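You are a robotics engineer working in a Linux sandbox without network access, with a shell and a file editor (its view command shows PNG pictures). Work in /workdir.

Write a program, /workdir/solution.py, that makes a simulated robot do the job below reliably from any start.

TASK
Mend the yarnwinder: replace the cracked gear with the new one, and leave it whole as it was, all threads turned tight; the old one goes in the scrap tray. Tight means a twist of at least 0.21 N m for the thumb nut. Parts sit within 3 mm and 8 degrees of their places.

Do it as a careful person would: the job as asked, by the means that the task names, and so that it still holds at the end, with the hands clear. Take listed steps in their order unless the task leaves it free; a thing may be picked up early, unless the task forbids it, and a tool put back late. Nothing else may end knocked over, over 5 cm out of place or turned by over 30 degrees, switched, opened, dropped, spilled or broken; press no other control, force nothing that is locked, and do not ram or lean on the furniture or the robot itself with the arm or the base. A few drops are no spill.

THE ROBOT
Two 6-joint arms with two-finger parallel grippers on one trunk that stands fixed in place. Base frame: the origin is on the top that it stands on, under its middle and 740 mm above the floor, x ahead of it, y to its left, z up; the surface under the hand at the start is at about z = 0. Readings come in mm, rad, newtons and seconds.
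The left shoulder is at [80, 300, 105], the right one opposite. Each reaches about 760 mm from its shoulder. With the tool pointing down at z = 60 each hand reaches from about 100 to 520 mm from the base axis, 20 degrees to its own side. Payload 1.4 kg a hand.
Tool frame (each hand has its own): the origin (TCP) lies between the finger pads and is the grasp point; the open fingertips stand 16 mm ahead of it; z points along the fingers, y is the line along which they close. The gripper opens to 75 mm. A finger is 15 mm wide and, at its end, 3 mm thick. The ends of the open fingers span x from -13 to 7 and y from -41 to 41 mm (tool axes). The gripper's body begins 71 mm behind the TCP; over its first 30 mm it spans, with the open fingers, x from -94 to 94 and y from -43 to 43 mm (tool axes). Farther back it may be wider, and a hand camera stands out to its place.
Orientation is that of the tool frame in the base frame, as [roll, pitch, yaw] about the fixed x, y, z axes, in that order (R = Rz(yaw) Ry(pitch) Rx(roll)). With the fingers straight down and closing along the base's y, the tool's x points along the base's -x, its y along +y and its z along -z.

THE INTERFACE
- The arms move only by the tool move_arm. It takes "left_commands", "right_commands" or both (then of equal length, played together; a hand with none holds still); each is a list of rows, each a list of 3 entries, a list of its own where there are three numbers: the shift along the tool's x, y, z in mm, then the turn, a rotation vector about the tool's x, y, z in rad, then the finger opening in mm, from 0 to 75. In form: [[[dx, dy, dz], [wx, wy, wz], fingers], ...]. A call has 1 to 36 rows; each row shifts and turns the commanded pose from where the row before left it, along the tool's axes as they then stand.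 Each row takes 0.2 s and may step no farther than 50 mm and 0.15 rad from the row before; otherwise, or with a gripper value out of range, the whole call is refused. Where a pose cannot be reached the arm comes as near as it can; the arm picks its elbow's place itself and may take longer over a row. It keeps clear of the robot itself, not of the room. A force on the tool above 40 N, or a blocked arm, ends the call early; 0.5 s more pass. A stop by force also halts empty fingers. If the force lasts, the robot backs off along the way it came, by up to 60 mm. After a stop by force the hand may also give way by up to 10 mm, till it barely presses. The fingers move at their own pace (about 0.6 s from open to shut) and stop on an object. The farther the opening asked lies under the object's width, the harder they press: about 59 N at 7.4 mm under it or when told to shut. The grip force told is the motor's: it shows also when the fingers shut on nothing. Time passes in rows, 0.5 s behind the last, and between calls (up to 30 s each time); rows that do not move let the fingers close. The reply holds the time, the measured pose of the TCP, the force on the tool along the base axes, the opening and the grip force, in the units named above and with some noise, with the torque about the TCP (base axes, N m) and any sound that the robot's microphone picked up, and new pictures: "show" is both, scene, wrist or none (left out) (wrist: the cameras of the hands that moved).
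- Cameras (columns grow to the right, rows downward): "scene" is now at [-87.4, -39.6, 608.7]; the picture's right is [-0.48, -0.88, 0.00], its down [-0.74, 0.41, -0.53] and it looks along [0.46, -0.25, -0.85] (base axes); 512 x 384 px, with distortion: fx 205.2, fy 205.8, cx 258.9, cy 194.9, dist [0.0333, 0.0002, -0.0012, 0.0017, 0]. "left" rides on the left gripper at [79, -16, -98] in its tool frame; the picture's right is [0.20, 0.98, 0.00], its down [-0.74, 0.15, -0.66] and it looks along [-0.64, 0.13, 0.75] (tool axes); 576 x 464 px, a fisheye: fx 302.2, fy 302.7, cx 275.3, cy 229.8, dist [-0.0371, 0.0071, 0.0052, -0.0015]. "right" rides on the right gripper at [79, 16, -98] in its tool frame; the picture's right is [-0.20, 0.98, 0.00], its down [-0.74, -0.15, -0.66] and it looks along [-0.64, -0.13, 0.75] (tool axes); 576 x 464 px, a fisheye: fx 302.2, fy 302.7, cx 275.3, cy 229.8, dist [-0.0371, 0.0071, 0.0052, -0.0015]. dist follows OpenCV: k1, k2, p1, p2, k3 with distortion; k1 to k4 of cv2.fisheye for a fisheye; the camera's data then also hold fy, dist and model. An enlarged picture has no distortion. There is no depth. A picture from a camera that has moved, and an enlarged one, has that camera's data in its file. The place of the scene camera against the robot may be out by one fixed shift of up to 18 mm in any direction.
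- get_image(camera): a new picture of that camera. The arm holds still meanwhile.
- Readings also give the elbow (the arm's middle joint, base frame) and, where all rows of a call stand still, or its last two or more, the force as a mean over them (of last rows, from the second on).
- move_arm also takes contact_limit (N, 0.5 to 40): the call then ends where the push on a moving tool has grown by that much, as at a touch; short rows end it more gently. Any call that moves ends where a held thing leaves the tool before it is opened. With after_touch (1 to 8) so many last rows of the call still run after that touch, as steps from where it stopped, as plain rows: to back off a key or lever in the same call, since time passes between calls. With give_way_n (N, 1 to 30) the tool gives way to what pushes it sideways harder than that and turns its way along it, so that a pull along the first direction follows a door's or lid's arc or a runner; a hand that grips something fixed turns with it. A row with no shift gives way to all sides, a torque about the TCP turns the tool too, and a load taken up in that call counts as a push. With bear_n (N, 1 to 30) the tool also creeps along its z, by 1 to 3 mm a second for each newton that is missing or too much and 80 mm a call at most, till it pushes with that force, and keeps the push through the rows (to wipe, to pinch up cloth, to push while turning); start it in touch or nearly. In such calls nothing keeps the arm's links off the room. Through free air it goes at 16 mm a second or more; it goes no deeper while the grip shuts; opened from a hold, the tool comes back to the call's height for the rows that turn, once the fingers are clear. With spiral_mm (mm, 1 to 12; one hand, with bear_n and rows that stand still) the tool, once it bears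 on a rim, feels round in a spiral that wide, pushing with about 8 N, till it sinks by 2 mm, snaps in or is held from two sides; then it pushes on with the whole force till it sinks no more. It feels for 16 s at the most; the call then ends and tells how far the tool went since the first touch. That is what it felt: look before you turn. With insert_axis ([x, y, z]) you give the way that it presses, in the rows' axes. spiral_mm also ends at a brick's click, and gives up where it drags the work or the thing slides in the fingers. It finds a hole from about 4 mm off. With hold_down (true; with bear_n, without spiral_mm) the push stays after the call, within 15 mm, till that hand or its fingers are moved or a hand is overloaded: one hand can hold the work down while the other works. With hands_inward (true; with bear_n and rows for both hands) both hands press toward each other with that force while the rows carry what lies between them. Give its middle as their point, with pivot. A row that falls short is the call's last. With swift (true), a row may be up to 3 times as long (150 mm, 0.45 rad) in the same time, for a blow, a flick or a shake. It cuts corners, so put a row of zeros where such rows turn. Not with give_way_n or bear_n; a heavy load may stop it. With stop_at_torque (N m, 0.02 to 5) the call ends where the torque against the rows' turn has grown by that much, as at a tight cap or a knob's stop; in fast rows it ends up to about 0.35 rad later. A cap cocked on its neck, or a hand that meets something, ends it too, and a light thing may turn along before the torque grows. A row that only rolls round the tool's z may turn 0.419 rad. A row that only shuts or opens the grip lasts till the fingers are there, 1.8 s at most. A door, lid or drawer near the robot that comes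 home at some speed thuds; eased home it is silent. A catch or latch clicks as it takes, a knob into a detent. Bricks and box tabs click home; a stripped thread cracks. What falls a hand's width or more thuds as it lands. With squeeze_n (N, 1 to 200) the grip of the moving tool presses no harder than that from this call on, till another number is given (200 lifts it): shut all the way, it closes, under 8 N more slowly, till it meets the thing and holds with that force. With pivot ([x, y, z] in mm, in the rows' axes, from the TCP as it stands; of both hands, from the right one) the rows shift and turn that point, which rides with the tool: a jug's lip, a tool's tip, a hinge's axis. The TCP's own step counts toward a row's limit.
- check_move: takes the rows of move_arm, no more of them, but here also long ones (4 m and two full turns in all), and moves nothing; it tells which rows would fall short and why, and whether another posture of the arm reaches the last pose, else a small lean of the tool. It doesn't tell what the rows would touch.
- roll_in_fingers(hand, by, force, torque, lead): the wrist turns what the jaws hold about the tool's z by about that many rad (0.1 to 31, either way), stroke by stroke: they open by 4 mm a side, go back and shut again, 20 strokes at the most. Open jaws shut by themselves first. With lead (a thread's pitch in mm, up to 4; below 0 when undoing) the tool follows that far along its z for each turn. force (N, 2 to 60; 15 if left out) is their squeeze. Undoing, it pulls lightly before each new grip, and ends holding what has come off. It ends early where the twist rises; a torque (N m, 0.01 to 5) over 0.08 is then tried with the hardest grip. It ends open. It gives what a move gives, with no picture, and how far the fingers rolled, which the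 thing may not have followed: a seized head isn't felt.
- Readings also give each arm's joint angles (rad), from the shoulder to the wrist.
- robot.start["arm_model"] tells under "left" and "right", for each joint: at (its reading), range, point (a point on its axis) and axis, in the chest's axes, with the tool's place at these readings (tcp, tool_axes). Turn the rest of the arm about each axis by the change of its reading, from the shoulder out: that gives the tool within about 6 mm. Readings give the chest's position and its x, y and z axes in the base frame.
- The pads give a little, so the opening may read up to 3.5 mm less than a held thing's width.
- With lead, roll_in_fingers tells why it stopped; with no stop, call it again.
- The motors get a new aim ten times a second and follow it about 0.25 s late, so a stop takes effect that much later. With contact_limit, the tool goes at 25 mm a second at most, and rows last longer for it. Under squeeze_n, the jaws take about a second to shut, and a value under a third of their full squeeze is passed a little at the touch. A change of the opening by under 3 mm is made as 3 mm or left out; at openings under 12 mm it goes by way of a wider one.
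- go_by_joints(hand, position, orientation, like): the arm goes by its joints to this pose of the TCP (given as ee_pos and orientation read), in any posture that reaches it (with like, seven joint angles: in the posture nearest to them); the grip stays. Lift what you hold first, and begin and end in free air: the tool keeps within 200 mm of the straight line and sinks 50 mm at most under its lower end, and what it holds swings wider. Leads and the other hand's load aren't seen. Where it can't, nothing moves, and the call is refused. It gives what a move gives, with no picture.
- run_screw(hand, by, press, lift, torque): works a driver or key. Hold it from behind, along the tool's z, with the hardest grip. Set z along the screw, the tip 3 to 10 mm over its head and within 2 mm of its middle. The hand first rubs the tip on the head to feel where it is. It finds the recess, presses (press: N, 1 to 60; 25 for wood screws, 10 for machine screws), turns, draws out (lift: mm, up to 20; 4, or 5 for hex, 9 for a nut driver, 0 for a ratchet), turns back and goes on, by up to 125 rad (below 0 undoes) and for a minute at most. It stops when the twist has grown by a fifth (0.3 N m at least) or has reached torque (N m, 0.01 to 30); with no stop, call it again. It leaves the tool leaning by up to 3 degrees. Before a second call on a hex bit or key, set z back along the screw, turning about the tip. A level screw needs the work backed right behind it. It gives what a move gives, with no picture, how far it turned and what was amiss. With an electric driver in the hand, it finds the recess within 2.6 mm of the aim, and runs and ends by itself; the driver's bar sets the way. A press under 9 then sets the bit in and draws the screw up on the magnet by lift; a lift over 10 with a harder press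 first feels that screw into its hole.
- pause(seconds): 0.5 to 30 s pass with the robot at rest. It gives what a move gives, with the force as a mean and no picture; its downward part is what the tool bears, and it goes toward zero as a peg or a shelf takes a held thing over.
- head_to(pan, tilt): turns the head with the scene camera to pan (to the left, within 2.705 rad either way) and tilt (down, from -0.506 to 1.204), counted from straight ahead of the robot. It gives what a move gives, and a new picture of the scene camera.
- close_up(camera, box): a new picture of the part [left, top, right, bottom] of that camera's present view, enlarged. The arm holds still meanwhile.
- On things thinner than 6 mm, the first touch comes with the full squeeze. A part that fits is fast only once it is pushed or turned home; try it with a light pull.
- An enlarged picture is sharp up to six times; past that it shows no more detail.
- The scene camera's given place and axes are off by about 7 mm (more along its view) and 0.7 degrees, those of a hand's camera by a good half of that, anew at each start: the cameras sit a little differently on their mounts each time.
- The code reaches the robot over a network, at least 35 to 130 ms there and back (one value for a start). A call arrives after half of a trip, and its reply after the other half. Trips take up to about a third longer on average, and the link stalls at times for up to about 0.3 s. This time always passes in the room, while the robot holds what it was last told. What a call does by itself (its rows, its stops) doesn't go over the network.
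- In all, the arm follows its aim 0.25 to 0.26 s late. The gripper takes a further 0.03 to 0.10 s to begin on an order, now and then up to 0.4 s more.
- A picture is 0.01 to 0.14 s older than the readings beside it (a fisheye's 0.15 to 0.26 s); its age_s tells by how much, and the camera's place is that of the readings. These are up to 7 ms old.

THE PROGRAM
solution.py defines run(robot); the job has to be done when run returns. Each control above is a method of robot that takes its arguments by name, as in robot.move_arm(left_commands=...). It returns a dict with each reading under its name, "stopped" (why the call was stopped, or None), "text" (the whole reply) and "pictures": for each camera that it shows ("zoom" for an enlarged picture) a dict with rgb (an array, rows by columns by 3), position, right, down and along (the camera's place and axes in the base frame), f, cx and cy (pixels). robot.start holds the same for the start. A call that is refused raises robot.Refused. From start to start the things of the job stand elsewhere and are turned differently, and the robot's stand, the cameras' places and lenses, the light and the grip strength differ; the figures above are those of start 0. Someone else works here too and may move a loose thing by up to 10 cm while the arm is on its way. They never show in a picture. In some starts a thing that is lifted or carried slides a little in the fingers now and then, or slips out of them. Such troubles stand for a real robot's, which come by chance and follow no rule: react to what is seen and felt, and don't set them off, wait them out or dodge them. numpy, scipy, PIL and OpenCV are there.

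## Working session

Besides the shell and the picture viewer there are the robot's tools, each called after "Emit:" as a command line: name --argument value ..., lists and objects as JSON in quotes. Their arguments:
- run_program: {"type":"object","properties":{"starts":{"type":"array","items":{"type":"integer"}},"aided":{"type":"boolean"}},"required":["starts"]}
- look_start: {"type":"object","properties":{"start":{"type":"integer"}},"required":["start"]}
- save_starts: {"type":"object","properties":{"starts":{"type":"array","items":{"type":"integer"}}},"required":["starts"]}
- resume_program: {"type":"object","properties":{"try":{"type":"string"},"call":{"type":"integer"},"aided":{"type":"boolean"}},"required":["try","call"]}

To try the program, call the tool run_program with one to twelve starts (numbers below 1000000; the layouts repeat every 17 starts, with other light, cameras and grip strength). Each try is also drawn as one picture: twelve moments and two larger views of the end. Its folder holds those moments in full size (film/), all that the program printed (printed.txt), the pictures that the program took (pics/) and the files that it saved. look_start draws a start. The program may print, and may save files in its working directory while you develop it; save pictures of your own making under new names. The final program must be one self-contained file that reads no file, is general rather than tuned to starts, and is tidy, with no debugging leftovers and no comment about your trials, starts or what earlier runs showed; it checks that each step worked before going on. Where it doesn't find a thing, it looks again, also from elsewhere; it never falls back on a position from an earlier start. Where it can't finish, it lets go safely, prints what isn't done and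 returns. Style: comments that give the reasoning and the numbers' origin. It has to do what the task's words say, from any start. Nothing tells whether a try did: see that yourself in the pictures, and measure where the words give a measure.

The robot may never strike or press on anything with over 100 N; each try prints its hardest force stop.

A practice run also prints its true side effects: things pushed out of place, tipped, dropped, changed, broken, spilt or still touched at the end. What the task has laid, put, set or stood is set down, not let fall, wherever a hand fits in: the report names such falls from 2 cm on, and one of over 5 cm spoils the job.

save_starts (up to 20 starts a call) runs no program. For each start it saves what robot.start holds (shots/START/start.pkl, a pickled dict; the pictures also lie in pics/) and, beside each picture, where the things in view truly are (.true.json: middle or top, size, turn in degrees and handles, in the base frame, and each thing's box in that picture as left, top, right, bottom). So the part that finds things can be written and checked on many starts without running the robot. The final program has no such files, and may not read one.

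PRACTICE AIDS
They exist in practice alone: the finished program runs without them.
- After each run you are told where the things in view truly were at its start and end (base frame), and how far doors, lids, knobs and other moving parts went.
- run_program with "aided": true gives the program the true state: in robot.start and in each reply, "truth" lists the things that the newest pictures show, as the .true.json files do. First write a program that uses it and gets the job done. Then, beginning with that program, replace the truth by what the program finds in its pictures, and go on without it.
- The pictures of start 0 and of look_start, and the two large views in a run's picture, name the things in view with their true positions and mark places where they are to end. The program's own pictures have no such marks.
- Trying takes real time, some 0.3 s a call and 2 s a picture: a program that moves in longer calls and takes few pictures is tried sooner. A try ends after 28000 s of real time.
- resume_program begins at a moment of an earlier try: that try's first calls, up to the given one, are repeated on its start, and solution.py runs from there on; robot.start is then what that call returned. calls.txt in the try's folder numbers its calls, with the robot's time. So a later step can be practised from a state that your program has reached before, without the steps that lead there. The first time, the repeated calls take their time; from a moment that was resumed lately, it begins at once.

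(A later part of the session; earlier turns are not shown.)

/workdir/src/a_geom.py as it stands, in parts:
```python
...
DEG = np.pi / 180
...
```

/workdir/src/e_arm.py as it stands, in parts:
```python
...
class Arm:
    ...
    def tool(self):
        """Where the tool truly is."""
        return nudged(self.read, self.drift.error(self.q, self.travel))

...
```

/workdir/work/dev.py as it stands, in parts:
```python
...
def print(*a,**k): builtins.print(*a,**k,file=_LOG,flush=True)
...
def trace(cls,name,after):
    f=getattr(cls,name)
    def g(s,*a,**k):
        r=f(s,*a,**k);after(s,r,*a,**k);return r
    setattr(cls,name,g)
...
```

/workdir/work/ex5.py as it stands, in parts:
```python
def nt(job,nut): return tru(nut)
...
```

```bash
cd /workdir && cat work/dev.py work/ex4.py work/ex5.py work/t4.py work/build.sh work/vis.py
```

```text
# ================= development harness
import pickle,sys,time,os,json
np.set_printoptions(precision=2,suppress=True,linewidth=200)
import builtins
_LOG=open('log.txt','w') if os.getcwd()!='/workdir' else open('/tmp/log.txt','w')
def print(*a,**k): builtins.print(*a,**k,file=_LOG,flush=True)
say=builtins.print
U6=np.array([1,1,1,57.3,57.3,57.3])
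class Logged:
    def __init__(s,robot,calls=0):
        s.r=robot;s.start=robot.start;s.Refused=robot.Refused;s.calls=calls;s.truth={t['name']:t for t in robot.start.get('truth',[])};s.log=[]
    def __getattr__(s,n):
        if n.startswith('__'): raise AttributeError(n)
        def f(**k):
            s.calls+=1;r=getattr(s.r,n)(**k)
            for t in r.get('truth',[]) or []: s.truth[t['name']]=t
            extra=[l for l in r['text'].split('\n') if l and not l.startswith(('left_','right_','chest','head','t:','left joints','right joints','truth'))] if n not in('get_image','close_up') else []
            extra=[l for l in extra if not l.startswith('stops so far')]
            if extra: print('      [%d %s] %s'%(s.calls,n,' | '.join(extra)[:420]))
            return r
        return f
def draw(pic,things,which,scale=1.0,creases=True):
    im=cv2.resize(pic.rgb[:,:,::-1].astype(np.uint8),None,fx=scale,fy=scale,interpolation=cv2.INTER_CUBIC)
    for k in which:
        o=Outline(pic,things,k,creases,most=3000)
        if len(o.point)==0: continue
        for p,c in zip((o.pixels(things[k][1])[0]+0.5)*scale-0.5,o.coloured):
            cv2.circle(im,(int(p[0]*16),int(p[1]*16)),10,(255,0,255) if c else (255,255,0),-1,cv2.LINE_AA,4)
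    return im
ROBOT=None
def report(arm,tag):
    print('   %-10s #%d t%.0f tool'%(tag,ROBOT.calls,arm.reply['t']),arm.tool[:3,3],'r-c',gap(arm.read,arm.command)*U6,'F',arm.force,'M',arm.moment,'w',arm.width)
SHAPES={k:v for k,v in list(globals().items()) if isinstance(v,Shape)}
class Saver(pickle.Pickler):
    def persistent_id(s,o):
        if isinstance(o,Logged): return 'ROBOT'
        if isinstance(o,Shape): return [k for k,v in SHAPES.items() if v is o][0]
        if isinstance(o,type) and globals().get(o.__name__) is o and o.__module__ in('<run_path>','__main__','builtins'): return o.__name__
class Loader(pickle.Unpickler):
    def persistent_load(s,n): return globals()[n]
def save(job,name):
    for a in job.arms: a.reply={k:v for k,v in a.reply.items() if k!='pictures'}
    Saver(open('ck_%s.pkl'%name,'wb')).dump((ROBOT.calls,job));print('== checkpoint',name,'call',ROBOT.calls)
def load(robot,path):
    global ROBOT
    ROBOT=Logged(robot);ROBOT.calls,job=Loader(open(path,'rb')).load();return job
VIEWS=[]
def keep(job,arm,pics,tag):
    VIEWS.append(dict(tag=tag,call=ROBOT.calls,side=arm.side,width=arm.width,tool=arm.tool,read=arm.read,mount=arm.mount,q=arm.q,
        pics=[dict(rgb=p.rgb.astype(np.uint8),f=p.f[0],fy=p.f[1],cx=p.centre[0],cy=p.centre[1],model=p.model,dist=p.dist,position=p.read[:3,3],right=p.read[:3,0],down=p.read[:3,1],along=p.read[:3,2]) for p in pics],
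        poses={t.name:t.pose for t in job.fixed+list(job.parts.values())},held=arm.held and arm.held.name,hold=arm.hold))
    pickle.dump(VIEWS[-1],open('view_%03d.pkl'%ROBOT.calls,'wb'))
_refine=Fit.refine
def refine(s,*a,**k):
    _refine(s,*a,**k);print('      fit %s q%.2f len%d'%('+'.join([k for k,v in SHAPES.items() if v is g[0]][0] if g[0] in SHAPES.values() else 'finger' for g in s.group),s.quality,s.length),s.step*U6);return s
Fit.refine=refine
def begin(robot):
    global ROBOT
    ROBOT=Logged(robot);return Job(ROBOT)
def aided_survey(job):
    d=job.robot.truth;W=upright(*d['bridge bar']['centre'][:2]);job.lay_out(W)
    job.fixed+=[Thing('leaflet',LEAFLET,upright(*d['leaflet']['centre'][:2],0,(d['leaflet']['yaw']+90)*DEG)@pose((-96.5,0,0))@LEAN),Thing('tray',TRAY,W@upright(40,-370))]
    p=job.parts['new gear']=Part('new gear',NEW_GEAR,job.parts['cracked gear'].seat,24,28,0,94);p.pose=upright(*d['new gear']['centre'][:2]);p.seated=False

def trace(cls,name,after):
    f=getattr(cls,name)
    def g(s,*a,**k):
        r=f(s,*a,**k);after(s,r,*a,**k);return r
    setattr(cls,name,g)
def tru(part):
    out=[]
    for t in LASTTRUTH:
        if t['name']==('thumb nut' if 'nut' in part.name else part.name): out.append((np.linalg.norm(np.array(t['centre'])-part.pose[:3,3]),t))
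    if not out: return None
    t=min(out,key=lambda x:x[0])[1];c=carry(part.pose,(part.shape.corners.max(0)+part.shape.corners.min(0))/2)
    return 'est-true',c-t['centre'],'yaw %.1f/%.0f tilt %.1f/%d'%(yaw_of(part.pose)/DEG,wrap((t['yaw']+90)*DEG)/DEG,tilt_of(part.pose)/DEG,t['tilt'])
LASTTRUTH=[]
_lg=Logged.__getattr__
def _lg2(s,n):
    f=_lg(s,n)
    def g(**k):
        global LASTTRUTH
        r=f(**k)
        if r.get('truth'): LASTTRUTH=r['truth']
        return r
    return g
Logged.__getattr__=_lg2
trace(Job,'sight',lambda s,r,arm,pics:keep(s,arm,pics,'') if KEEP else None)
KEEP=True
trace(Job,'locate',lambda s,r,arm,pics,part,*a,**k:print('      #%d %s at'%(ROBOT.calls,part.name),part.pose[:3,3],*(tru(part) or ())))
trace(Arm,'bear',lambda s,r,*a,**k:(report(s,'bear'),s.held and print('         above seat %.1f'%(s.tool@s.hold-s.held.seat)[2,3],*(tru(Thing(s.held.name,s.held.shape,s.tool@s.hold)) or ()))))
for _n in ('reach_for','close_on','lift','set_down','straddle','stroke','fit_on'): trace(Job,_n,lambda s,r,arm,*a,_n=_n,**k:report(arm,_n))
_let=Job.let_go
def let(s,arm): report(arm,'release');_let(s,arm)
Job.let_go=let

def first_view(job,arm):
    W=job.base.pose;b=arm.bearing(W[:3,3]);p=W[:3,3]-110*np.array([np.cos(b),np.sin(b),0])+[0,0,150]
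    job.travel(arm,hand_pose(p,b,12*DEG));job.look(arm)
def guarded(f):
    def run(robot):
        import traceback
        try: f(robot)
        except Exception as e: print(traceback.format_exc());say('FAILED at call',ROBOT.calls,repr(e)[:300])
    return run
def aside(job,name):
    part=job.parts[name];t=time.time()
    if 'nut' in name:
        arm=job.unscrew(part);report(arm,'unscrewed');job.lift(arm,part);things=job.taken(part)
        places=max(((job.best_place(arm,part,inv(arm.hold),p,things)[0]-c,p) for _,(c,p) in zip(range(25),job.spots([arm],part,things))),key=lambda x:x[0])[1]
    else:
        if name=='cracked gear':
            places=part.turned_about(job.base.pose@upright(40,-370,4),0);arm=job.arms[0];v,grasp=job.best_grasp(arm,part,places,job.things(part));print('value',v)
        else: arm,grasp,places=job.plan_aside(part)
        print('PLAN',name,arm.side,'lean %.0f'%(np.arccos(-grasp[2,2])/DEG),places[0][:3,3],'%.1fs'%(time.time()-t))
        job.reach_for(arm,part,grasp);job.close_on(arm,part);job.lift(arm,part)
    job.set_down(arm,part,places);save(job,name.replace(' ','_'));print('real',time.time()-T0)
def first_view(job,arm):
    W=job.base.pose;b=arm.bearing(W[:3,3]);p=W[:3,3]-110*np.array([np.cos(b),np.sin(b),0])+[0,0,150]
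    job.travel(arm,hand_pose(p,b,12*DEG));job.look(arm)
def run(robot):
    global T0
    T0=time.time();print('T0',T0)
    job=begin(robot);aided_survey(job);r,l=job.arms
    for a in (l,r): job.park(a);job.calibrate(a)
    bar=job.parts['bridge bar'];bar.spot=job.plan_aside(bar)[2][0]
    first_view(job,r)
    for n in list(job.parts)[:8]: aside(job,n)
    first_view(job,r);job.look(r,job.pinion,spread(.1,.1),close=True)
def nt(job,nut): return tru(nut)
@guarded
def run(robot):
    job=begin(robot);aided_survey(job);r,l=job.arms
    for a in (l,r): job.park(a);job.calibrate(a)
    nut=job.parts['left nut'];arm,first,last=job.plan_strokes(nut);print(arm.side,first/DEG,last/DEG)
    first_view(job,arm)
    _st=job.stroke
    def st(*a,**k): _st(*a,**k);print('         yaw %.1f'%(np.arctan2(-arm.tool[0,1],arm.tool[1,1])/DEG),nt(job,nut))
    job.stroke=st
    job.unscrew(nut);report(arm,'free');job.lift(arm,nut);save(job,'lifted')
    job.fit_on(arm,nut,THREAD);job.let_go(arm);nut.seated=True;nut.pose=raised(nut.seat,THREAD);job.look(arm,nut,spread((.5,.5,2),.3),True)
    job.straddle(arm,nut,last,first,THREAD);h=THREAD
    for i in range(int(5.3*FULL_TURN/(last-first))):
        job.stroke(arm,[nut.width-7]+job.swing(arm,nut,last,first,h-1.5,PITCH),squeeze_n=200);h-=PITCH*(last-first)/FULL_TURN;nut.pose=raised(nut.seat,h)
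        job.stroke(arm,[nut.wide]+job.swing(arm,nut,first,last,h))
    job.look(arm,nut,spread((.5,.5,2),.3),True);save(job,'near')
    for i in range(8):
        arm.grip(nut.width-7);report(arm,'grip')
        ok=arm.send(job.swing(arm,nut,last,first,max(h,0),PITCH,0.1),rest=2,stop_at_torque=0.2);report(arm,'slow');print('         yaw %.1f'%(np.arctan2(-arm.tool[0,1],arm.tool[1,1])/DEG),nt(job,nut))
        if not ok: break
        h-=PITCH*(last-first)/FULL_TURN;job.stroke(arm,[nut.wide]+job.swing(arm,nut,first,last,max(h,0)))
    save(job,'stopped')
    for i in range(25):
        arm.shift([0,0,0,0,0,-2*DEG],rest=3);report(arm,'twist');print('         yaw %.1f'%(np.arctan2(-arm.tool[0,1],arm.tool[1,1])/DEG),nt(job,nut))
import sys,time,pickle,json,glob
exec(open('/workdir/solution.py').read())
class R: Refused=Exception
for n in map(int,sys.argv[1:]):
    r=R();r.start=pickle.load(open(f'shots/{n}/start.pkl','rb'));t=json.load(open(glob.glob(f'shots/{n}/pics/*scene.true.json')[0]));r.start['truth']=t if isinstance(t,list) else t['things']
    job=begin(r);aided_survey(job);t=time.time();out=[]
    bar=job.parts['bridge bar'];bar.spot=job.plan_aside(bar)[2][0]
    for name in list(job.parts)[:7]:
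        p=job.parts[name]
        try:
            if 'nut' in name: a,s,e=job.plan_strokes(p);out.append('[%s %d]'%(a.side[0],(e-s)/DEG))
            arm,g,pl=job.plan_aside(p);p.pose=pl[0];p.seated=False
            out.append('%s %s%.0f (%d,%d)'%(name.split()[-1],arm.side[0],np.arccos(-g[2,2])/DEG,*pl[0][:2,3]))
        except Trouble as e: out.append(str(e));p.seated=False;p.pose=upright(999,999)
    p=job.parts['cracked gear'];out.append('old %.0f'%job.best_grasp(job.arms[0],p,p.turned_about(job.base.pose@upright(40,-370,4),0),job.things(p))[0]);p.pose=upright(999,999);p.seated=False
    p=job.parts['new gear'];out.append('new %s'%[round(job.best_grasp(a,p,p.turned_about(p.seat,p.period),job.things(p))[0]) for a in job.arms])
    say(n,job.base.pose[:2,3],' '.join(out),'%.0fs'%(time.time()-t))
#!/bin/bash
cd /workdir; cat src/*.py "$@" > solution.py; python3 -c "compile(open('solution.py').read(),'solution.py','exec')"
import sys,pickle,json,glob
sys.path.insert(0,'/workdir/work')
for _f in sorted(glob.glob('/workdir/src/[a-w]_*.py')): exec(compile(open(_f).read(),_f,'exec'))
from mont import mont
np.set_printoptions(precision=2,suppress=True,linewidth=170)
def loadpic(f):
    f=f[:-4] if f.endswith('.png') else f
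    j=json.load(open(f+'.json'));j['rgb']=cv2.imread(f+'.png')[:,:,::-1];return Picture(j)
def draw(pic,things,scale=1.5,creases=True,which=None,crop=None):
    im=cv2.resize(pic.rgb[:,:,::-1].astype(np.uint8),None,fx=scale,fy=scale,interpolation=cv2.INTER_CUBIC)
    for k in (range(len(things)) if which is None else which):
        o=Outline(pic,things,k,creases,most=5000)
        if len(o.point)==0: continue
        px=(o.pixels(things[k][1])[0]+0.5)*scale-0.5
        for p,c in zip(px,o.coloured):
            cv2.circle(im,(int(p[0]*16),int(p[1]*16)),12,(255,0,255) if c else (255,255,0),-1,cv2.LINE_AA,4)
    if crop is not None: im=im[int(crop[1]*scale):int(crop[3]*scale),int(crop[0]*scale):int(crop[2]*scale)]
    return im
def rdT(r,side):
    T=pose(r[side+'_ee_pos']);T[:3,:3]=Rotation.from_euler('xyz',r[side+'_orientation']).as_matrix();return T
U6=np.array([1,1,1,57.3,57.3,57.3])
```

Emit:
run_program --starts '[0,5]' --aided true

```text
start 0: the program ran to its end; ended at 129 s after 44 calls; force stops 0; side effects: cw nut0 is still touched; picture: runs/015_start0/film.png
truly, at the start (base frame, mm): new gear middle [169.0, 28.0, 32.0], turned -160.0 degrees; double gear middle [270.0, -130.0, 38.0], turned -90.0 degrees; bridge bar middle [270.0, -130.0, 62.0], turned -90.0 degrees; crank middle [253.0, -78.0, 91.0], turned -90.0 degrees; yarn cone middle [270.0, -175.0, 112.0], turned -90.0 degrees; thumb nut middle [270.0, -5.0, 74.0], turned -90.0 degrees; thumb nut middle [270.0, -255.0, 74.0], turned -90.0 degrees; axle cap middle [270.0, -78.0, 93.0], turned -90.0 degrees; cracked gear middle [270.0, -78.0, 52.0], turned -90.0 degrees; scrap top [310.0, -500.0, 4.0], turned -90.0 degrees; scrap tray middle [310.0, -500.0, 14.0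], turned -90.0 degrees; leaflet middle [471.0, -117.0, 133.0], turned -99.0 degrees
truly, at the end (base frame, mm): new gear middle [169.0, 28.0, 32.0], turned -160.0 degrees; double gear middle [270.0, -130.0, 38.0], turned -90.0 degrees; cone pinion middle [270.0, -175.0, 52.0], turned -90.0 degrees; bridge bar middle [270.0, -130.0, 62.0], turned -90.0 degrees; crank middle [253.0, -78.0, 91.0], turned -90.0 degrees; yarn cone middle [270.0, -175.0, 112.0], turned -90.0 degrees; thumb nut middle [270.0, -4.0, 105.0], turned 49.0 degrees; thumb nut middle [270.0, -255.0, 74.0], turned -90.0 degrees; axle cap middle [270.0, -78.0, 93.0], turned -90.0 degrees; cracked gear middle [270.0, -78.0, 52.0], turned -90.0 degrees; scrap top [310.0, -500.0, 4.0], turned -90.0 degrees; leaflet middle [471.0, -117.0, 133.0], turned -99.0 degrees
FAILED at call 44 AttributeError("Can't get local object 'run.<locals>.st'")

start 5: the program ran to its end; ended at 133 s after 44 calls; force stops 0; side effects: cw nut0 is still touched; picture: runs/015_start5/film.png
truly, at the start (base frame, mm): new gear middle [411.0, 258.0, 32.0], turned 11.0 degrees; double gear middle [320.0, 20.0, 38.0], turned -90.0 degrees; bridge bar middle [320.0, 20.0, 62.0], turned -90.0 degrees; crank middle [303.0, 72.0, 91.0], turned -90.0 degrees; yarn cone middle [320.0, -25.0, 112.0], turned -90.0 degrees; thumb nut middle [320.0, 145.0, 74.0], turned -90.0 degrees; thumb nut middle [320.0, -105.0, 74.0], turned -90.0 degrees; axle cap middle [320.0, 72.0, 93.0], turned -90.0 degrees; cracked gear middle [320.0, 72.0, 52.0], turned -90.0 degrees; scrap top [360.0, -350.0, 4.0], turned -90.0 degrees; scrap tray middle [360.0, -350.0, 14.0], turned -90.0 degrees; leaflet middle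 [570.0, -36.0, 133.0], turned -100.0 degrees
truly, at the end (base frame, mm): new gear middle [411.0, 258.0, 32.0], turned 11.0 degrees; double gear middle [320.0, 20.0, 38.0], turned -90.0 degrees; bridge bar middle [320.0, 20.0, 62.0], turned -90.0 degrees; crank middle [303.0, 72.0, 91.0], turned -90.0 degrees; yarn cone middle [320.0, -25.0, 112.0], turned -90.0 degrees; thumb nut middle [321.0, 145.0, 107.0], turned 55.0 degrees; thumb nut middle [320.0, -105.0, 74.0], turned -90.0 degrees; axle cap middle [320.0, 72.0, 93.0], turned -90.0 degrees; cracked gear middle [320.0, 72.0, 52.0], turned -90.0 degrees; scrap top [360.0, -350.0, 4.0], turned -90.0 degrees; scrap tray middle [360.0, -350.0, 14.0], turned -90.0 degrees; leaflet middle [570.0, -36.0, 133.0], turned -100.0 degrees
FAILED at call 44 AttributeError("Can't get local object 'run.<locals>.st'")
```

```bash
cd /workdir && cut -c1-260 runs/015_start0/log.txt; cat runs/015_start0/calls.txt | cut -c1-150 | tail -30
```

```text
      fit finger+finger q0.95 len324 [-1.98 -3.92  0.76 -0.02  0.01 -0.01]
      fit finger+finger q0.90 len309 [-6.52 -1.33  5.76 -0.48  0.13  0.2 ]
right -50.414477069519364 159.58552293048064
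      fit BASE+CONE+CAP+NUT+NUT+BAR q0.86 len564 [ 1.22 -4.43 -1.95 -0.5   1.78 -3.51]
      fit BASE+BAR q0.83 len212 [-3.42  0.53  4.45 -0.67  0.76  0.08]
      fit BASE+BAR q0.89 len148 [-3.03  1.98 -0.06  0.12 -0.17 -0.69]
      fit BASE+BAR q0.89 len229 [-0.64  0.27 -0.75  0.63  0.05 -0.76]
      fit BASE+BAR q0.86 len176 [-1.16  1.77  0.76  0.2  -0.27  0.2 ]
   straddle   #17 t33 tool [267.87  -3.21  86.01] r-c [ 0.31 -0.7  -0.61 -0.14 -0.   -0.14] F [2.81 3.97 1.49] M [-0.04  0.01  0.06] w 41.0
   stroke     #18 t37 tool [273.78  -7.12  87.13] r-c [-0.6  -0.45 -1.12 -0.03  0.17 -1.4 ] F [-5.2 -6.5 -7.8] M [ 0.28 -0.24 -0.1 ] w 28.4
         yaw 158.2 ('est-true', array([ 0. ,  0. , -0.7]), 'yaw 0.0/-154 tilt 0.0/0')
   stroke     #19 t42 tool [266.15   0.15  90.61] r-c [-0.88  1.59  2.29  0.72  0.12  0.3 ] F [-3.8 -4.5 -1.8] M [ 0.04 -0.01  0.03] w 40.4
         yaw -50.1 ('est-true', array([0.  , 0.  , 0.03]), 'yaw 0.0/-154 tilt 0.0/0')
   stroke     #20 t46 tool [276.5   -8.14  90.86] r-c [ 2.09 -1.52  1.76 -0.04 -0.52 -1.69] F [-2.5 -2.7 -0.9] M [-0.35  0.12 -0.07] w 28.1
         yaw 157.9 ('est-true', array([ 0.  ,  0.  , -0.97]), 'yaw 0.0/54 tilt 0.0/0')
   stroke     #21 t50 tool [266.96   0.14  90.84] r-c [-0.1   1.63  1.78  0.85  0.14  0.32] F [-1.4 -2.5 -1.5] M [ 0.06 -0.01  0.08] w 40.1
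         yaw -50.1 ('est-true', array([ 0.  ,  0.  , -0.24]), 'yaw 0.0/54 tilt 0.0/0')
   stroke     #22 t54 tool [275.76  -7.51  91.31] r-c [ 1.39 -0.9   1.53 -0.09 -0.5  -1.57] F [-2.5 -3.5 -0.9] M [-0.14  0.1  -0.12] w 28.2
         yaw 158.0 ('est-true', array([ 0.  ,  0.  , -1.24]), 'yaw 0.0/-97 tilt 0.0/0')
   stroke     #23 t59 tool [266.42   0.71  91.04] r-c [-0.62  2.18  1.26  0.83  0.18  0.42] F [-3.  -3.6 -1.9] M [0.06 0.02 0.07] w 40.1
         yaw -50.0 ('est-true', array([ 0.  ,  0.  , -0.51]), 'yaw 0.0/-97 tilt 0.0/0')
   stroke     #24 t63 tool [276.68  -8.53  91.81] r-c [ 2.29 -1.89  1.21  0.12 -0.72 -1.8 ] F [-0.9 -1.5 -2.2] M [-0.35  0.15 -0.1 ] w 28.2
         yaw 157.8 ('est-true', array([ 0.  ,  0.  , -0.51]), 'yaw 0.0/111 tilt 0.0/0')
   stroke     #25 t67 tool [266.63   0.79  92.47] r-c [-0.44  2.32  1.94  1.14  0.05  0.25] F [ 0.7  0.4 -0.4] M [0.05 0.06 0.09] w 40.1
         yaw -50.1 ('est-true', array([0.  , 0.  , 0.22]), 'yaw 0.0/112 tilt 0.0/0')
   stroke     #26 t71 tool [276.15  -7.78  92.75] r-c [ 1.79 -1.17  1.48 -0.13 -0.74 -1.69] F [-2.  -4.9  0. ] M [-0.08  0.07 -0.14] w 28.2
         yaw 157.9 ('est-true', array([ 0.  ,  0.  , -0.78]), 'yaw 0.0/-40 tilt 0.0/0')
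   stroke     #27 t76 tool [267.64  -0.06  93.19] r-c [0.55 1.46 1.92 1.03 0.11 0.23] F [-4.  -4.3 -2.6] M [0.06 0.03 0.04] w 40.1
         yaw -50.2 ('est-true', array([ 0.  ,  0.  , -0.05]), 'yaw 0.0/-39 tilt 0.0/0')
   stroke     #28 t80 tool [276.31  -8.09  93.34] r-c [ 1.89 -1.45  1.36  0.04 -0.37 -1.58] F [-2.5 -3.9 -0.5] M [-0.31  0.17 -0.11] w 28.3
         yaw 158.0 ('est-true', array([ 0.  ,  0.  , -1.05]), 'yaw 0.0/170 tilt 0.0/0')
   stroke     #29 t84 tool [268.27   0.86  94.43] r-c [ 1.23  2.3   2.41  1.01 -0.05  0.26] F [-2.9 -4.3 -1.4] M [0.04 0.02 0.07] w 40.3
         yaw -50.1 ('est-true', array([ 0.  ,  0.  , -0.33]), 'yaw 0.0/170 tilt 0.0/0')
   stroke     #30 t88 tool [275.89  -7.94  94.96] r-c [ 1.48 -1.33  2.23  0.04 -0.38 -1.81] F [-1.2 -0.4  1.4] M [-0.32  0.13 -0.08] w 28.4
         yaw 157.8 ('est-true', array([ 0.  ,  0.  , -1.33]), 'yaw 0.0/19 tilt 0.0/0')
   stroke     #31 t92 tool [267.8    0.58  94.52] r-c [ 0.71  2.14  1.79  1.01 -0.05  0.55] F [0.7 1.7 1.6] M [0.04 0.02 0.07] w 40.4
         yaw -49.8 ('est-true', array([ 0. ,  0. , -0.6]), 'yaw 0.0/20 tilt 0.0/0')
   stroke     #32 t97 tool [276.39  -8.25  94.97] r-c [ 1.98 -1.61  1.51  0.12 -0.48 -1.72] F [-3.2 -4.  -4.2] M [-0.36  0.08 -0.08] w 28.4
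         yaw 157.9 ('est-true', array([ 0. ,  0. , -0.6]), 'yaw 0.0/-131 tilt 0.0/0')
   stroke     #33 t101 tool [267.17   0.28  94.91] r-c [0.09 1.78 1.47 0.85 0.17 0.44] F [-0.8 -2.  -1.1] M [0.02 0.03 0.02] w 40.4
         yaw -50.0 ('est-true', array([0.  , 0.  , 0.13]), 'yaw 0.0/-131 tilt 0.0/0')
   stroke     #34 t105 tool [276.07  -7.81  95.36] r-c [ 1.68 -1.19  1.18 -0.17 -0.59 -1.78] F [-1.2 -1.5  0.3] M [-0.3   0.13 -0.12] w 28.5
         yaw 157.8 ('est-true', array([ 0.  ,  0.  , -0.87]), 'yaw 0.0/78 tilt 0.0/0')
   stroke     #35 t109 tool [268.08   0.16  95.94] r-c [ 0.98  1.72  1.76  1.02 -0.06  0.15] F [-0.8 -2.   0.4] M [0.01 0.02 0.02] w 40.5
         yaw -50.2 ('est-true', array([ 0.  ,  0.  , -0.14]), 'yaw 0.0/78 tilt 0.0/0')
   stroke     #36 t114 tool [275.68  -8.    96.28] r-c [ 1.28 -1.37  1.36  0.1  -0.28 -1.58] F [-2.8 -3.2 -0.3] M [-0.23  0.09 -0.09] w 28.5
         yaw 158.0 ('est-true', array([ 0.  ,  0.  , -1.14]), 'yaw 0.0/-72 tilt 0.0/0')
   stroke     #39 t121 tool [267.63   1.21  96.33] r-c [ 0.56  2.76  1.44  1.1  -0.16  0.3 ] F [-2.1 -3.6 -1.3] M [0.05 0.01 0.06] w 40.5
         yaw -50.1 ('est-true', array([ 0.  ,  0.  , -0.41]), 'yaw 0.0/-71 tilt 0.0/0')
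   stroke     #40 t125 tool [275.97  -7.59  96.9 ] r-c [ 1.58 -0.97  1.75  0.23 -0.27 -1.2 ] F [-3.5 -5.   0.2] M [ 0.03  0.03 -0.1 ] w 28.5
         yaw 158.4 ('est-true', array([ 0.  ,  0.  , -0.41]), 'yaw 0.0/138 tilt 0.0/1')
   free       #41 t127 tool [275.61  -7.14 102.24] r-c [ 1.26 -0.49  0.1   0.28 -0.49 -0.89] F [-1.86 -2.07 -2.43] M [-0.04 -0.07 -0.05] w 28.5
      fit BASE+BAR q0.94 len268 [ 0.62 -0.9   1.13  0.16  0.33 -0.05]
      fit NUT q0.97 len121 [-0.61  0.04 -0.4  -0.65 -0.35 -3.3 ]
      #44 left nut at [269.51  -3.63  97.22] est-true [-0.52  0.34 -0.28] yaw 3.8/139 tilt 0.3/1
   lift       #44 t129 tool [275.95  -6.15 119.32] r-c [ 2.   -0.26  0.74  0.47 -0.53 -0.86] F [-3.53 -3.81 -2.91] M [-0.03 -0.1  -0.04] w 28.5
Traceback (most recent call last):
  File "solution.py", line 1420, in run
    try: f(robot)
         ~^^^^^^^
  File "solution.py", line 1433, in run
    job.unscrew(nut);report(arm,'free');job.lift(arm,nut);save(job,'lifted')
                                                          ~~~~^^^^^^^^^^^^^^
  File "solution.py", line 1360, in save
    Saver(open('ck_%s.pkl'%name,'wb')).dump((ROBOT.calls,job));print('== checkpoint',name,'call',ROBOT.calls)
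    ~~~~~~~~~~~~~~~~~~~~~~~~~~~~~~~~~~~~~~~^^^^^^^^^^^^^^^^^^^
AttributeError: Can't get local object 'run.<locals>.st'

15 31.2 s move_arm
16 31.2 s get_image
17 33.1 s move_arm
18 37.4 s move_arm
19 41.6 s move_arm
20 45.9 s move_arm
21 50.1 s move_arm
22 54.4 s move_arm
23 58.6 s move_arm
24 62.9 s move_arm
25 66.9 s move_arm
26 71.2 s move_arm
27 75.6 s move_arm
28 79.8 s move_arm
29 84.1 s move_arm
30 88.3 s move_arm
31 92.5 s move_arm
32 96.8 s move_arm
33 101.0 s move_arm
34 105.3 s move_arm
35 109.3 s move_arm
36 113.5 s move_arm
37 115.3 s move_arm
38 116.7 s move_arm
39 121.0 s move_arm
40 125.3 s move_arm
41 127.1 s move_arm
42 129.1 s move_arm
43 129.1 s get_image
44 129.2 s close_up
```

```bash
cd /workdir && python3 - <<'E'
s=open('work/ex5.py').read()
s=s.replace("""    _st=job.stroke
    def st(*a,**k): _st(*a,**k);print('         yaw %.1f'%(np.arctan2(-arm.tool[0,1],arm.tool[1,1])/DEG),nt(job,nut))
    job.stroke=st
""","""    trace(Job,'stroke',lambda *a,**k:print('         yaw %.1f'%(np.arctan2(-arm.tool[0,1],arm.tool[1,1])/DEG),nt(job,nut)))
""")
open('work/ex5.py','w').write(s)
E
work/build.sh work/dev.py work/ex5.py
```

```text
(no output)
```

Emit:
run_program --starts '[0,5]' --aided true

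```text
start 0: the program ran to its end; ended at 307 s after 119 calls; force stops 0; side effects: cw nut0 is still touched; picture: runs/016_start0/film.png
truly, at the start (base frame, mm): new gear middle [169.0, 28.0, 32.0], turned -160.0 degrees; double gear middle [270.0, -130.0, 38.0], turned -90.0 degrees; bridge bar middle [270.0, -130.0, 62.0], turned -90.0 degrees; crank middle [253.0, -78.0, 91.0], turned -90.0 degrees; yarn cone middle [270.0, -175.0, 112.0], turned -90.0 degrees; thumb nut middle [270.0, -5.0, 74.0], turned -90.0 degrees; thumb nut middle [270.0, -255.0, 74.0], turned -90.0 degrees; axle cap middle [270.0, -78.0, 93.0], turned -90.0 degrees; cracked gear middle [270.0, -78.0, 52.0], turned -90.0 degrees; scrap top [310.0, -500.0, 4.0], turned -90.0 degrees; scrap tray middle [310.0, -500.0, 14.0], turned -90.0 degrees; leaflet middle [471.0, -117.0, 133.0], turned -99.0 degrees
truly, at the end (base frame, mm): new gear middle [169.0, 28.0, 32.0], turned -160.0 degrees; double gear middle [270.0, -130.0, 38.0], turned -90.0 degrees; cone pinion middle [270.0, -175.0, 52.0], turned -90.0 degrees; bridge bar middle [270.0, -130.0, 62.0], turned -90.0 degrees; crank middle [253.0, -78.0, 91.0], turned -90.0 degrees; yarn cone middle [270.0, -175.0, 112.0], turned -90.0 degrees; thumb nut middle [270.0, -5.0, 74.0], turned -61.0 degrees; thumb nut middle [270.0, -255.0, 74.0], turned -90.0 degrees; axle cap middle [270.0, -78.0, 93.0], turned -90.0 degrees; cracked gear middle [270.0, -78.0, 52.0], turned -90.0 degrees; leaflet middle [471.0, -117.0, 133.0], turned -99.0 degrees

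start 5: the program ran to its end; ended at 315 s after 120 calls; force stops 0; side effects: cw nut0 is still touched; picture: runs/016_start5/film.png
truly, at the start (base frame, mm): new gear middle [411.0, 258.0, 32.0], turned 11.0 degrees; double gear middle [320.0, 20.0, 38.0], turned -90.0 degrees; bridge bar middle [320.0, 20.0, 62.0], turned -90.0 degrees; crank middle [303.0, 72.0, 91.0], turned -90.0 degrees; yarn cone middle [320.0, -25.0, 112.0], turned -90.0 degrees; thumb nut middle [320.0, 145.0, 74.0], turned -90.0 degrees; thumb nut middle [320.0, -105.0, 74.0], turned -90.0 degrees; axle cap middle [320.0, 72.0, 93.0], turned -90.0 degrees; cracked gear middle [320.0, 72.0, 52.0], turned -90.0 degrees; scrap top [360.0, -350.0, 4.0], turned -90.0 degrees; scrap tray middle [360.0, -350.0, 14.0], turned -90.0 degrees; leaflet middle [570.0, -36.0, 133.0], turned -100.0 degrees
truly, at the end (base frame, mm): new gear middle [411.0, 258.0, 32.0], turned 11.0 degrees; double gear middle [320.0, 20.0, 38.0], turned -90.0 degrees; bridge bar middle [320.0, 20.0, 61.0], turned -90.0 degrees; crank middle [303.0, 72.0, 91.0], turned -90.0 degrees; yarn cone middle [320.0, -25.0, 112.0], turned -90.0 degrees; thumb nut middle [320.0, 145.0, 74.0], turned -59.0 degrees; thumb nut middle [320.0, -105.0, 74.0], turned -90.0 degrees; axle cap middle [320.0, 72.0, 93.0], turned -90.0 degrees; cracked gear middle [320.0, 72.0, 52.0], turned -90.0 degrees; scrap top [360.0, -350.0, 4.0], turned -90.0 degrees; scrap tray middle [360.0, -350.0, 14.0], turned -90.0 degrees; leaflet middle [570.0, -36.0, 133.0], turned -100.0 degrees
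```

```bash
cd /workdir && sed -n '/checkpoint lifted/,$p' runs/016_start0/log.txt | cut -c1-230 | sed 's/array//g'
```

```text
== checkpoint lifted call 44
      fit BASE+BAR q0.96 len188 [-0.47  0.51  0.65 -0.09 -0.04 -0.03]
      fit NUT q0.92 len117 [-0.22 -0.12  0.37  0.08 -0.06 -0.32]
      #47 left nut at [269.8   -5.37  93.94] est-true [-0.15  0.57 -0.56] yaw -89.7/45 tilt 0.6/0
      fit BASE+BAR q0.96 len189 [-1.42  0.34 -0.6  -0.24  0.07  0.16]
      fit NUT q0.92 len118 [-0.11 -0.04  0.2   0.16 -0.27 -0.04]
      #52 left nut at [271.95  -5.29  93.06] est-true [ 0.89  0.65 -1.44] yaw -90.3/44 tilt 0.6/1
   bear       #54 t142 tool [267.04 -10.93  99.37] r-c [0. 0. 0. 0. 0. 0.] F [0.98 0.61 1.19] M [0.03 0.04 0.08] w 28.3
         above seat 11.6 est-true [ 0.5   0.2  -1.11] yaw -89.9/44 tilt 0.7/1
   bear       #55 t146 tool [267.86 -10.89  94.22] r-c [0. 0. 0. 0. 0. 0.] F [-1.79 -1.51  6.92] M [ 0.07 -0.16 -0.12] w 28.3
         above seat 6.5 est-true [ 1.5   0.19 -1.25] yaw -91.2/43 tilt 0.9/0
   fit_on     #55 t146 tool [267.86 -10.89  94.22] r-c [0. 0. 0. 0. 0. 0.] F [-1.79 -1.51  6.92] M [ 0.07 -0.16 -0.12] w 28.3
   release    #55 t146 tool [267.86 -10.89  94.22] r-c [0. 0. 0. 0. 0. 0.] F [-1.79 -1.51  6.92] M [ 0.07 -0.16 -0.12] w 28.3
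      fit BASE+BAR q0.95 len180 [ 0.69 -0.41 -0.14  0.06 -0.13 -0.04]
      fit NUT q0.81 len127 [ 0.55  0.15 -0.66  0.    0.07 -1.43]
      #59 left nut at [270.55  -4.85  73.64] est-true [ 0.56  0.15 -0.86] yaw -1.4/43 tilt 0.1/0
      fit BASE+BAR q0.88 len216 [-0.67  0.3  -0.19 -0.01  0.18  0.07]
      fit BASE+BAR q0.92 len186 [-0.72  1.11  0.25  0.05  0.02  0.19]
      fit BASE+BAR q0.91 len207 [-0.46  0.39 -0.25 -0.16  0.02  0.05]
      fit BASE+BAR q0.91 len208 [ 0.41  0.34 -0.18 -0.    0.    0.04]
   straddle   #68 t170 tool [273.54  -7.08  96.41] r-c [-0.33 -0.21  0.56 -0.13 -0.04 -0.03] F [-0.13 -0.5   1.59] M [-0.09 -0.01 -0.11] w 40.3
   stroke     #69 t175 tool [266.89  -1.07  95.62] r-c [-0.2   0.39  2.73  0.41 -0.03  1.67] F [-0.7 -2.8  5.8] M [-0.3   0.13  0.11] w 28.9
         yaw -48.7 ('est-true', ([0.56, 0.15, 0.14]), 'yaw -1.4/-165 tilt 0.1/0')
   stroke     #70 t179 tool [274.85  -5.9   93.31] r-c [ 0.55  0.77 -1.05  0.38 -0.04 -0.37] F [-3.8 -3.6 -2.4] M [-0.02 -0.07 -0.06] w 40.9
         yaw 159.2 ('est-true', ([0.  , 0.  , 0.07]), 'yaw 0.0/-164 tilt 0.0/0')
   stroke     #71 t183 tool [267.07  -1.52  93.23] r-c [-0.08  0.06  1.05  0.5   0.05  1.9 ] F [-1.7 -3.1  3. ] M [-0.32  0.17  0.09] w 28.7
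         yaw -48.5 ('est-true', ([0.  , 0.  , 0.07]), 'yaw 0.0/-11 tilt 0.0/0')
   stroke     #72 t187 tool [275.03  -5.73  93.26] r-c [ 0.75  0.94 -0.42  0.53 -0.1  -0.13] F [-3.3 -4.1 -1.8] M [-0.02 -0.04 -0.05] w 40.7
         yaw 159.5 ('est-true', ([ 0.  ,  0.  , -0.66]), 'yaw 0.0/-11 tilt 0.0/0')
   stroke     #73 t192 tool [267.07  -1.52  92.52] r-c [-0.07  0.03  1.08  0.38  0.1   1.76] F [-3.1 -3.8  2.3] M [-0.17 -0.02  0.08] w 28.5
         yaw -48.6 ('est-true', ([0.  , 0.  , 0.34]), 'yaw 0.0/143 tilt 0.0/0')
   stroke     #74 t196 tool [275.03  -4.93  91.52] r-c [ 0.74  1.72 -1.38  0.47  0.05 -0.27] F [-1.4 -1.6 -0.1] M [ 0.    0.01 -0.03] w 40.5
         yaw 159.3 ('est-true', ([ 0.  ,  0.  , -0.39]), 'yaw 0.0/145 tilt 0.0/0')
   stroke     #75 t200 tool [266.88  -1.07  91.3 ] r-c [-0.25  0.49  0.61  0.42  0.14  1.58] F [-3.4 -4.9  1.3] M [-0.17 -0.01  0.09] w 28.3
         yaw -48.8 ('est-true', ([0.  , 0.  , 0.61]), 'yaw 0.0/-63 tilt 0.0/0')
   stroke     #76 t204 tool [275.86  -5.73  91.42] r-c [ 1.54  0.89 -0.75  0.27  0.02 -0.46] F [-4.1 -4.9 -2. ] M [-0.03 -0.09 -0.03] w 40.3
         yaw 159.1 ('est-true', ([ 0.  ,  0.  , -0.12]), 'yaw 0.0/-62 tilt 0.0/0')
   stroke     #77 t208 tool [266.78  -1.15  90.9 ] r-c [-0.33  0.36  0.93  0.57  0.32  1.63] F [-0.3 -0.8  5.9] M [-0.19  0.    0.05] w 28.3
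         yaw -48.8 ('est-true', ([0.  , 0.  , 0.88]), 'yaw 0.0/88 tilt 0.0/0')
   stroke     #78 t213 tool [275.26  -5.88  90.92] r-c [ 0.94  0.76 -0.52  0.41  0.08 -0.38] F [-4.2 -3.7 -1.6] M [-0.02 -0.07 -0.07] w 40.3
         yaw 159.2 ('est-true', ([0.  , 0.  , 0.15]), 'yaw 0.0/91 tilt 0.0/0')
   stroke     #79 t217 tool [266.28  -0.98  90.59] r-c [-0.82  0.52  1.36  0.41  0.14  1.46] F [-2.2 -2.6  3. ] M [-0.27  0.2   0.1 ] w 28.5
         yaw -48.9 ('est-true', ([0.  , 0.  , 0.15]), 'yaw 0.0/-120 tilt 0.0/0')
   stroke     #80 t221 tool [275.85  -6.13  89.45] r-c [ 1.53  0.53 -1.28  0.42 -0.05 -0.39] F [-2.9 -4.2 -1.3] M [-0.01 -0.06 -0.03] w 40.5
         yaw 159.2 ('est-true', ([ 0.  ,  0.  , -0.58]), 'yaw 0.0/-118 tilt 0.0/0')
   stroke     #81 t225 tool [266.84  -1.18  88.8 ] r-c [-0.3   0.39  0.29  0.59  0.28  1.52] F [-1.5 -1.8  5.5] M [-0.26  0.11  0.11] w 28.6
         yaw -48.9 ('est-true', ([0.  , 0.  , 0.42]), 'yaw 0.0/32 tilt 0.0/0')
   stroke     #82 t230 tool [274.81  -5.26  88.73] r-c [ 0.53  1.41 -1.25  0.36 -0.02 -0.38] F [-0.9 -0.7 -0.5] M [ 0.02 -0.07 -0.04] w 40.6
         yaw 159.2 ('est-true', ([ 0. ,  0. , -0.3]), 'yaw 0.0/33 tilt 0.0/0')
   stroke     #83 t234 tool [266.95  -1.4   87.99] r-c [-0.18  0.16  0.21  0.55  0.33  1.56] F [-2.5 -4.2  2.6] M [-0.18  0.13  0.07] w 28.8
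         yaw -48.8 ('est-true', ([0. , 0. , 0.7]), 'yaw 0.0/-176 tilt 0.0/0')
   stroke     #84 t238 tool [274.92  -5.58  87.62] r-c [ 0.62  1.08 -1.61  0.25  0.03 -0.58] F [-2.3 -3.2 -1.5] M [-0.02 -0.07 -0.03] w 40.8
         yaw 159.0 ('est-true', ([ 0.  ,  0.  , -0.03]), 'yaw 0.0/-175 tilt 0.0/0')
   stroke     #85 t242 tool [266.45  -1.2   87.28] r-c [-0.68  0.35 -0.32  0.48  0.42  1.54] F [-1.6 -2.9  2. ] M [-0.24  0.15  0.09] w 28.8
         yaw -48.9 ('est-true', ([0.  , 0.  , 0.97]), 'yaw 0.0/-24 tilt 0.0/0')
   stroke     #86 t247 tool [275.32  -5.59  86.84] r-c [ 1.02  1.05 -1.68  0.38  0.04 -0.38] F [-1.7 -1.3  0. ] M [-0.02 -0.06 -0.03] w 40.8
         yaw 159.2 ('est-true', ([0.  , 0.  , 0.24]), 'yaw 0.0/-22 tilt 0.0/0')
      fit BASE+BAR q0.94 len255 [-0.69 -0.87 -0.51 -0.17  0.09  0.5 ]
      fit NUT q0.92 len143 [-0.49 -0.07  0.21 -0.08 -0.06  0.97]
      #88 left nut at [269.51  -5.07  67.94] est-true [-0.5  -0.06  0.44] yaw 1.0/-22 tilt 0.1/0
== checkpoint near call 88
   grip       #89 t248 tool [275.62  -6.83  87.69] r-c [ 0.52 -0.95 -1.38 -0.08  0.24 -0.26] F [0.08 0.38 2.09] M [-0.16  0.02 -0.02] w 29.0
   slow       #91 t261 tool [266.99  -1.09  86.74] r-c [-0.13  0.44 -1.04  0.27  0.23  1.17] F [-1.11 -0.92  2.41] M [ 0.01 -0.21  0.11] w 29.0
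         yaw -49.2 ('est-true', ([-0.5 , -0.06,  0.44]), 'yaw 1.0/129 tilt 0.1/0')
   stroke     #92 t265 tool [274.96  -4.92  85.71] r-c [ 0.65  1.71 -2.11  0.36  0.05 -0.2 ] F [-3.8 -4.9 -1.6] M [ 0.01 -0.01 -0.08] w 41.0
         yaw 159.4 ('est-true', ([-0.5 , -0.06,  0.44]), 'yaw 1.0/131 tilt 0.1/0')
   grip       #93 t267 tool [274.51  -6.81  85.61] r-c [ 0.15 -0.19 -2.11 -0.09  0.25 -0.2 ] F [-2.9  -3.28  0.1 ] M [ 0.41 -0.27 -0.07] w 29.0
      [94 move_arm] stopped in row 17 (right hand): the torque grew by the amount asked; the commanded pose is now the measured one
   slow       #94 t273 tool [266.14  -9.78  84.61] r-c [0. 0. 0. 0. 0. 0.] F [-1.  -0.4  0.5] M [ 0.   -0.1  -0.19] w 29.1
         yaw 74.4 ('est-true', ([-0.5 , -0.06,  1.44]), 'yaw 1.0/45 tilt 0.1/0')
== checkpoint stopped call 94
   twist      #95 t274 tool [266.25  -9.88  84.61] r-c [ 0.33 -0.27  0.13 -0.07  0.06  1.88] F [-0.01 -0.45  0.24] M [ 0.03  0.03 -0.04] w 29.1
         yaw 74.3 ('est-true', ([-0.5 , -0.06,  1.44]), 'yaw 1.0/45 tilt 0.1/0')
   twist      #96 t275 tool [266.69 -10.21  84.65] r-c [ 0.96 -0.74  0.25 -0.03  0.09  3.58] F [2.01 1.14 1.67] M [-0.04  0.    0.23] w 29.1
         yaw 74.0 ('est-true', ([-0.5 , -0.06,  1.44]), 'yaw 1.0/45 tilt 0.1/0')
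   twist      #97 t277 tool [266.4   -9.99  84.79] r-c [ 0.79 -0.61  0.47 -0.04  0.01  4.64] F [4.3  2.69 3.15] M [0.12 0.24 0.4 ] w 29.1
         yaw 73.1 ('est-true', ([-0.5 , -0.06,  1.44]), 'yaw 1.0/44 tilt 0.1/0')
   twist      #98 t278 tool [266.51 -10.03  84.82] r-c [ 0.92 -0.67  0.5  -0.03 -0.02  4.84] F [4.72 3.47 3.55] M [0.07 0.19 0.5 ] w 29.1
         yaw 71.3 ('est-true', ([-0.5 , -0.06,  1.44]), 'yaw 1.0/42 tilt 0.1/0')
   twist      #99 t280 tool [266.74 -10.1   84.95] r-c [ 1.16 -0.74  0.63 -0.04 -0.1   4.98] F [4.3  3.33 3.18] M [0.08 0.11 0.51] w 29.0
         yaw 69.4 ('est-true', ([-0.5 , -0.06,  1.44]), 'yaw 1.0/41 tilt 0.1/0')
   twist      #100 t281 tool [267.53 -10.29  85.05] r-c [ 1.89 -0.91  0.66  0.08 -0.38  4.92] F [4.32 3.69 2.96] M [0.01 0.1  0.45] w 29.0
         yaw 67.4 ('est-true', ([-0.5 , -0.06,  1.44]), 'yaw 1.0/40 tilt 0.1/0')
   twist      #101 t282 tool [268.24  -9.81  85.2 ] r-c [ 2.52 -0.38  0.69  0.29 -0.61  4.48] F [2.83 2.3  2.55] M [-0.03 -0.03  0.37] w 28.9
         yaw 64.9 ('est-true', ([-0.5 , -0.06,  1.44]), 'yaw 1.0/40 tilt 0.1/0')
   twist      #102 t284 tool [268.68  -9.48  85.23] r-c [ 2.95 -0.05  0.72  0.31 -0.61  4.52] F [-1.73 -2.97 -0.28] M [0.03 0.   0.37] w 28.8
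         yaw 63.0 ('est-true', ([-0.5 , -0.06,  1.44]), 'yaw 1.0/40 tilt 0.1/0')
   twist      #103 t285 tool [268.54  -8.68  85.39] r-c [ 2.78  0.78  0.85  0.39 -0.71  4.25] F [-0.89 -3.3  -0.2 ] M [0.   0.06 0.28] w 28.6
         yaw 60.7 ('est-true', ([-0.5 , -0.06,  1.44]), 'yaw 1.0/39 tilt 0.1/0')
   twist      #104 t286 tool [268.93  -8.8   85.57] r-c [ 3.1   0.72  0.99  0.33 -0.8   3.41] F [1.54 0.1  0.08] M [ 0.05 -0.08  0.27] w 28.4
         yaw 57.8 ('est-true', ([-0.5 , -0.06,  1.44]), 'yaw 1.0/39 tilt 0.1/0')
   twist      #105 t288 tool [269.06  -9.01  85.66] r-c [ 3.31  0.45  1.12  0.27 -0.88  4.16] F [0.85 0.26 0.5 ] M [-0.04  0.    0.31] w 28.4
         yaw 56.6 ('est-true', ([-0.5 , -0.06,  1.44]), 'yaw 1.0/39 tilt 0.1/0')
   twist      #106 t289 tool [268.95  -8.83  85.67] r-c [ 3.21  0.59  1.14  0.2  -0.8   4.66] F [3.17 2.53 3.73] M [-0.07  0.    0.4 ] w 28.3
         yaw 55.1 ('est-true', ([-0.5 , -0.06,  1.44]), 'yaw 1.0/39 tilt 0.1/0')
   twist      #107 t291 tool [269.02  -8.76  85.68] r-c [ 3.31  0.64  1.17  0.13 -0.87  5.13] F [3.93 2.78 4.01] M [0.   0.05 0.48] w 28.3
         yaw 53.6 ('est-true', ([-0.5 , -0.06,  1.44]), 'yaw 1.0/39 tilt 0.1/0')
   twist      #108 t292 tool [269.35  -8.97  85.76] r-c [ 3.69  0.38  1.29  0.19 -0.98  5.66] F [3.56 2.73 4.45] M [-0.04  0.08  0.55] w 28.3
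         yaw 52.1 ('est-true', ([-0.5 , -0.06,  1.44]), 'yaw 1.0/38 tilt 0.1/0')
   twist      #109 t293 tool [269.51  -9.11  85.78] r-c [ 3.87  0.23  1.31  0.2  -0.97  5.87] F [3.89 2.71 4.28] M [0.08 0.03 0.65] w 28.3
         yaw 50.3 ('est-true', ([-0.5 , -0.06,  1.44]), 'yaw 1.0/37 tilt 0.1/0')
   twist      #110 t295 tool [269.39  -8.86  85.8 ] r-c [ 3.74  0.48  1.33  0.12 -1.03  5.93] F [3.44 2.19 2.46] M [-0.1  -0.06  0.61] w 28.3
         yaw 48.4 ('est-true', ([-0.5 , -0.06,  1.44]), 'yaw 1.0/36 tilt 0.1/0')
   twist      #111 t296 tool [269.81  -8.88  86.1 ] r-c [ 4.19  0.44  1.64  0.04 -1.09  6.35] F [2.38 0.27 1.27] M [ 0.04 -0.06  0.68] w 28.4
         yaw 46.8 ('est-true', ([-0.5 , -0.06,  1.44]), 'yaw 1.0/35 tilt 0.1/0')
   twist      #112 t297 tool [270.33  -9.31  86.09] r-c [ 4.74 -0.01  1.64  0.04 -1.07  6.66] F [2.65 2.42 3.95] M [-0.09 -0.12  0.79] w 28.4
         yaw 45.1 ('est-true', ([-0.5 , -0.06,  1.44]), 'yaw 1.0/34 tilt 0.1/0')
   twist      #113 t299 tool [270.34  -9.22  86.18] r-c [ 4.77  0.06  1.74 -0.01 -1.16  7.02] F [3.51 2.8  4.31] M [-0.03 -0.09  0.81] w 28.4
         yaw 43.5 ('est-true', ([-0.5 , -0.06,  1.44]), 'yaw 1.0/33 tilt 0.1/0')
   twist      #114 t300 tool [270.35  -9.15  86.19] r-c [ 4.79  0.13  1.74 -0.07 -1.25  7.09] F [3.66 2.56 4.13] M [-0.04 -0.12  0.77] w 28.5
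         yaw 41.5 ('est-true', ([-0.5 , -0.06,  1.44]), 'yaw 1.0/32 tilt 0.1/0')
   twist      #115 t302 tool [270.67  -9.19  86.3 ] r-c [ 5.09  0.1   1.83 -0.06 -1.15  6.85] F [2.21 1.98 3.52] M [-0.07 -0.1   0.77] w 28.6
         yaw 39.3 ('est-true', ([-0.5 , -0.06,  1.44]), 'yaw 1.0/31 tilt 0.1/0')
   twist      #116 t303 tool [270.58  -8.83  86.2 ] r-c [ 4.98  0.48  1.71 -0.01 -1.22  6.54] F [3.31 1.63 4.  ] M [ 0.05 -0.03  0.75] w 28.7
         yaw 37.0 ('est-true', ([-0.5 , -0.06,  1.44]), 'yaw 1.0/30 tilt 0.1/0')
   twist      #117 t304 tool [270.27  -9.06  86.29] r-c [ 4.65  0.26  1.78 -0.06 -1.35  6.43] F [3.86 3.1  4.84] M [-0.05 -0.08  0.7 ] w 28.8
         yaw 34.9 ('est-true', ([-0.5 , -0.06,  1.44]), 'yaw 1.0/30 tilt 0.1/0')
   twist      #118 t306 tool [270.35  -9.29  86.41] r-c [ 4.69  0.06  1.85  0.13 -1.48  6.32] F [3.74 3.95 4.56] M [-0.14 -0.14  0.69] w 28.8
         yaw 32.8 ('est-true', ([-0.5 , -0.06,  1.44]), 'yaw 1.0/29 tilt 0.1/0')
   twist      #119 t307 tool [270.32  -8.72  86.31] r-c [ 4.63  0.66  1.7   0.03 -1.56  5.88] F [ 0.02 -2.28  1.13] M [ 0.11 -0.03  0.64] w 28.9
         yaw 30.3 ('est-true', ([-0.5 , -0.06,  1.44]), 'yaw 1.0/29 tilt 0.1/0')
```

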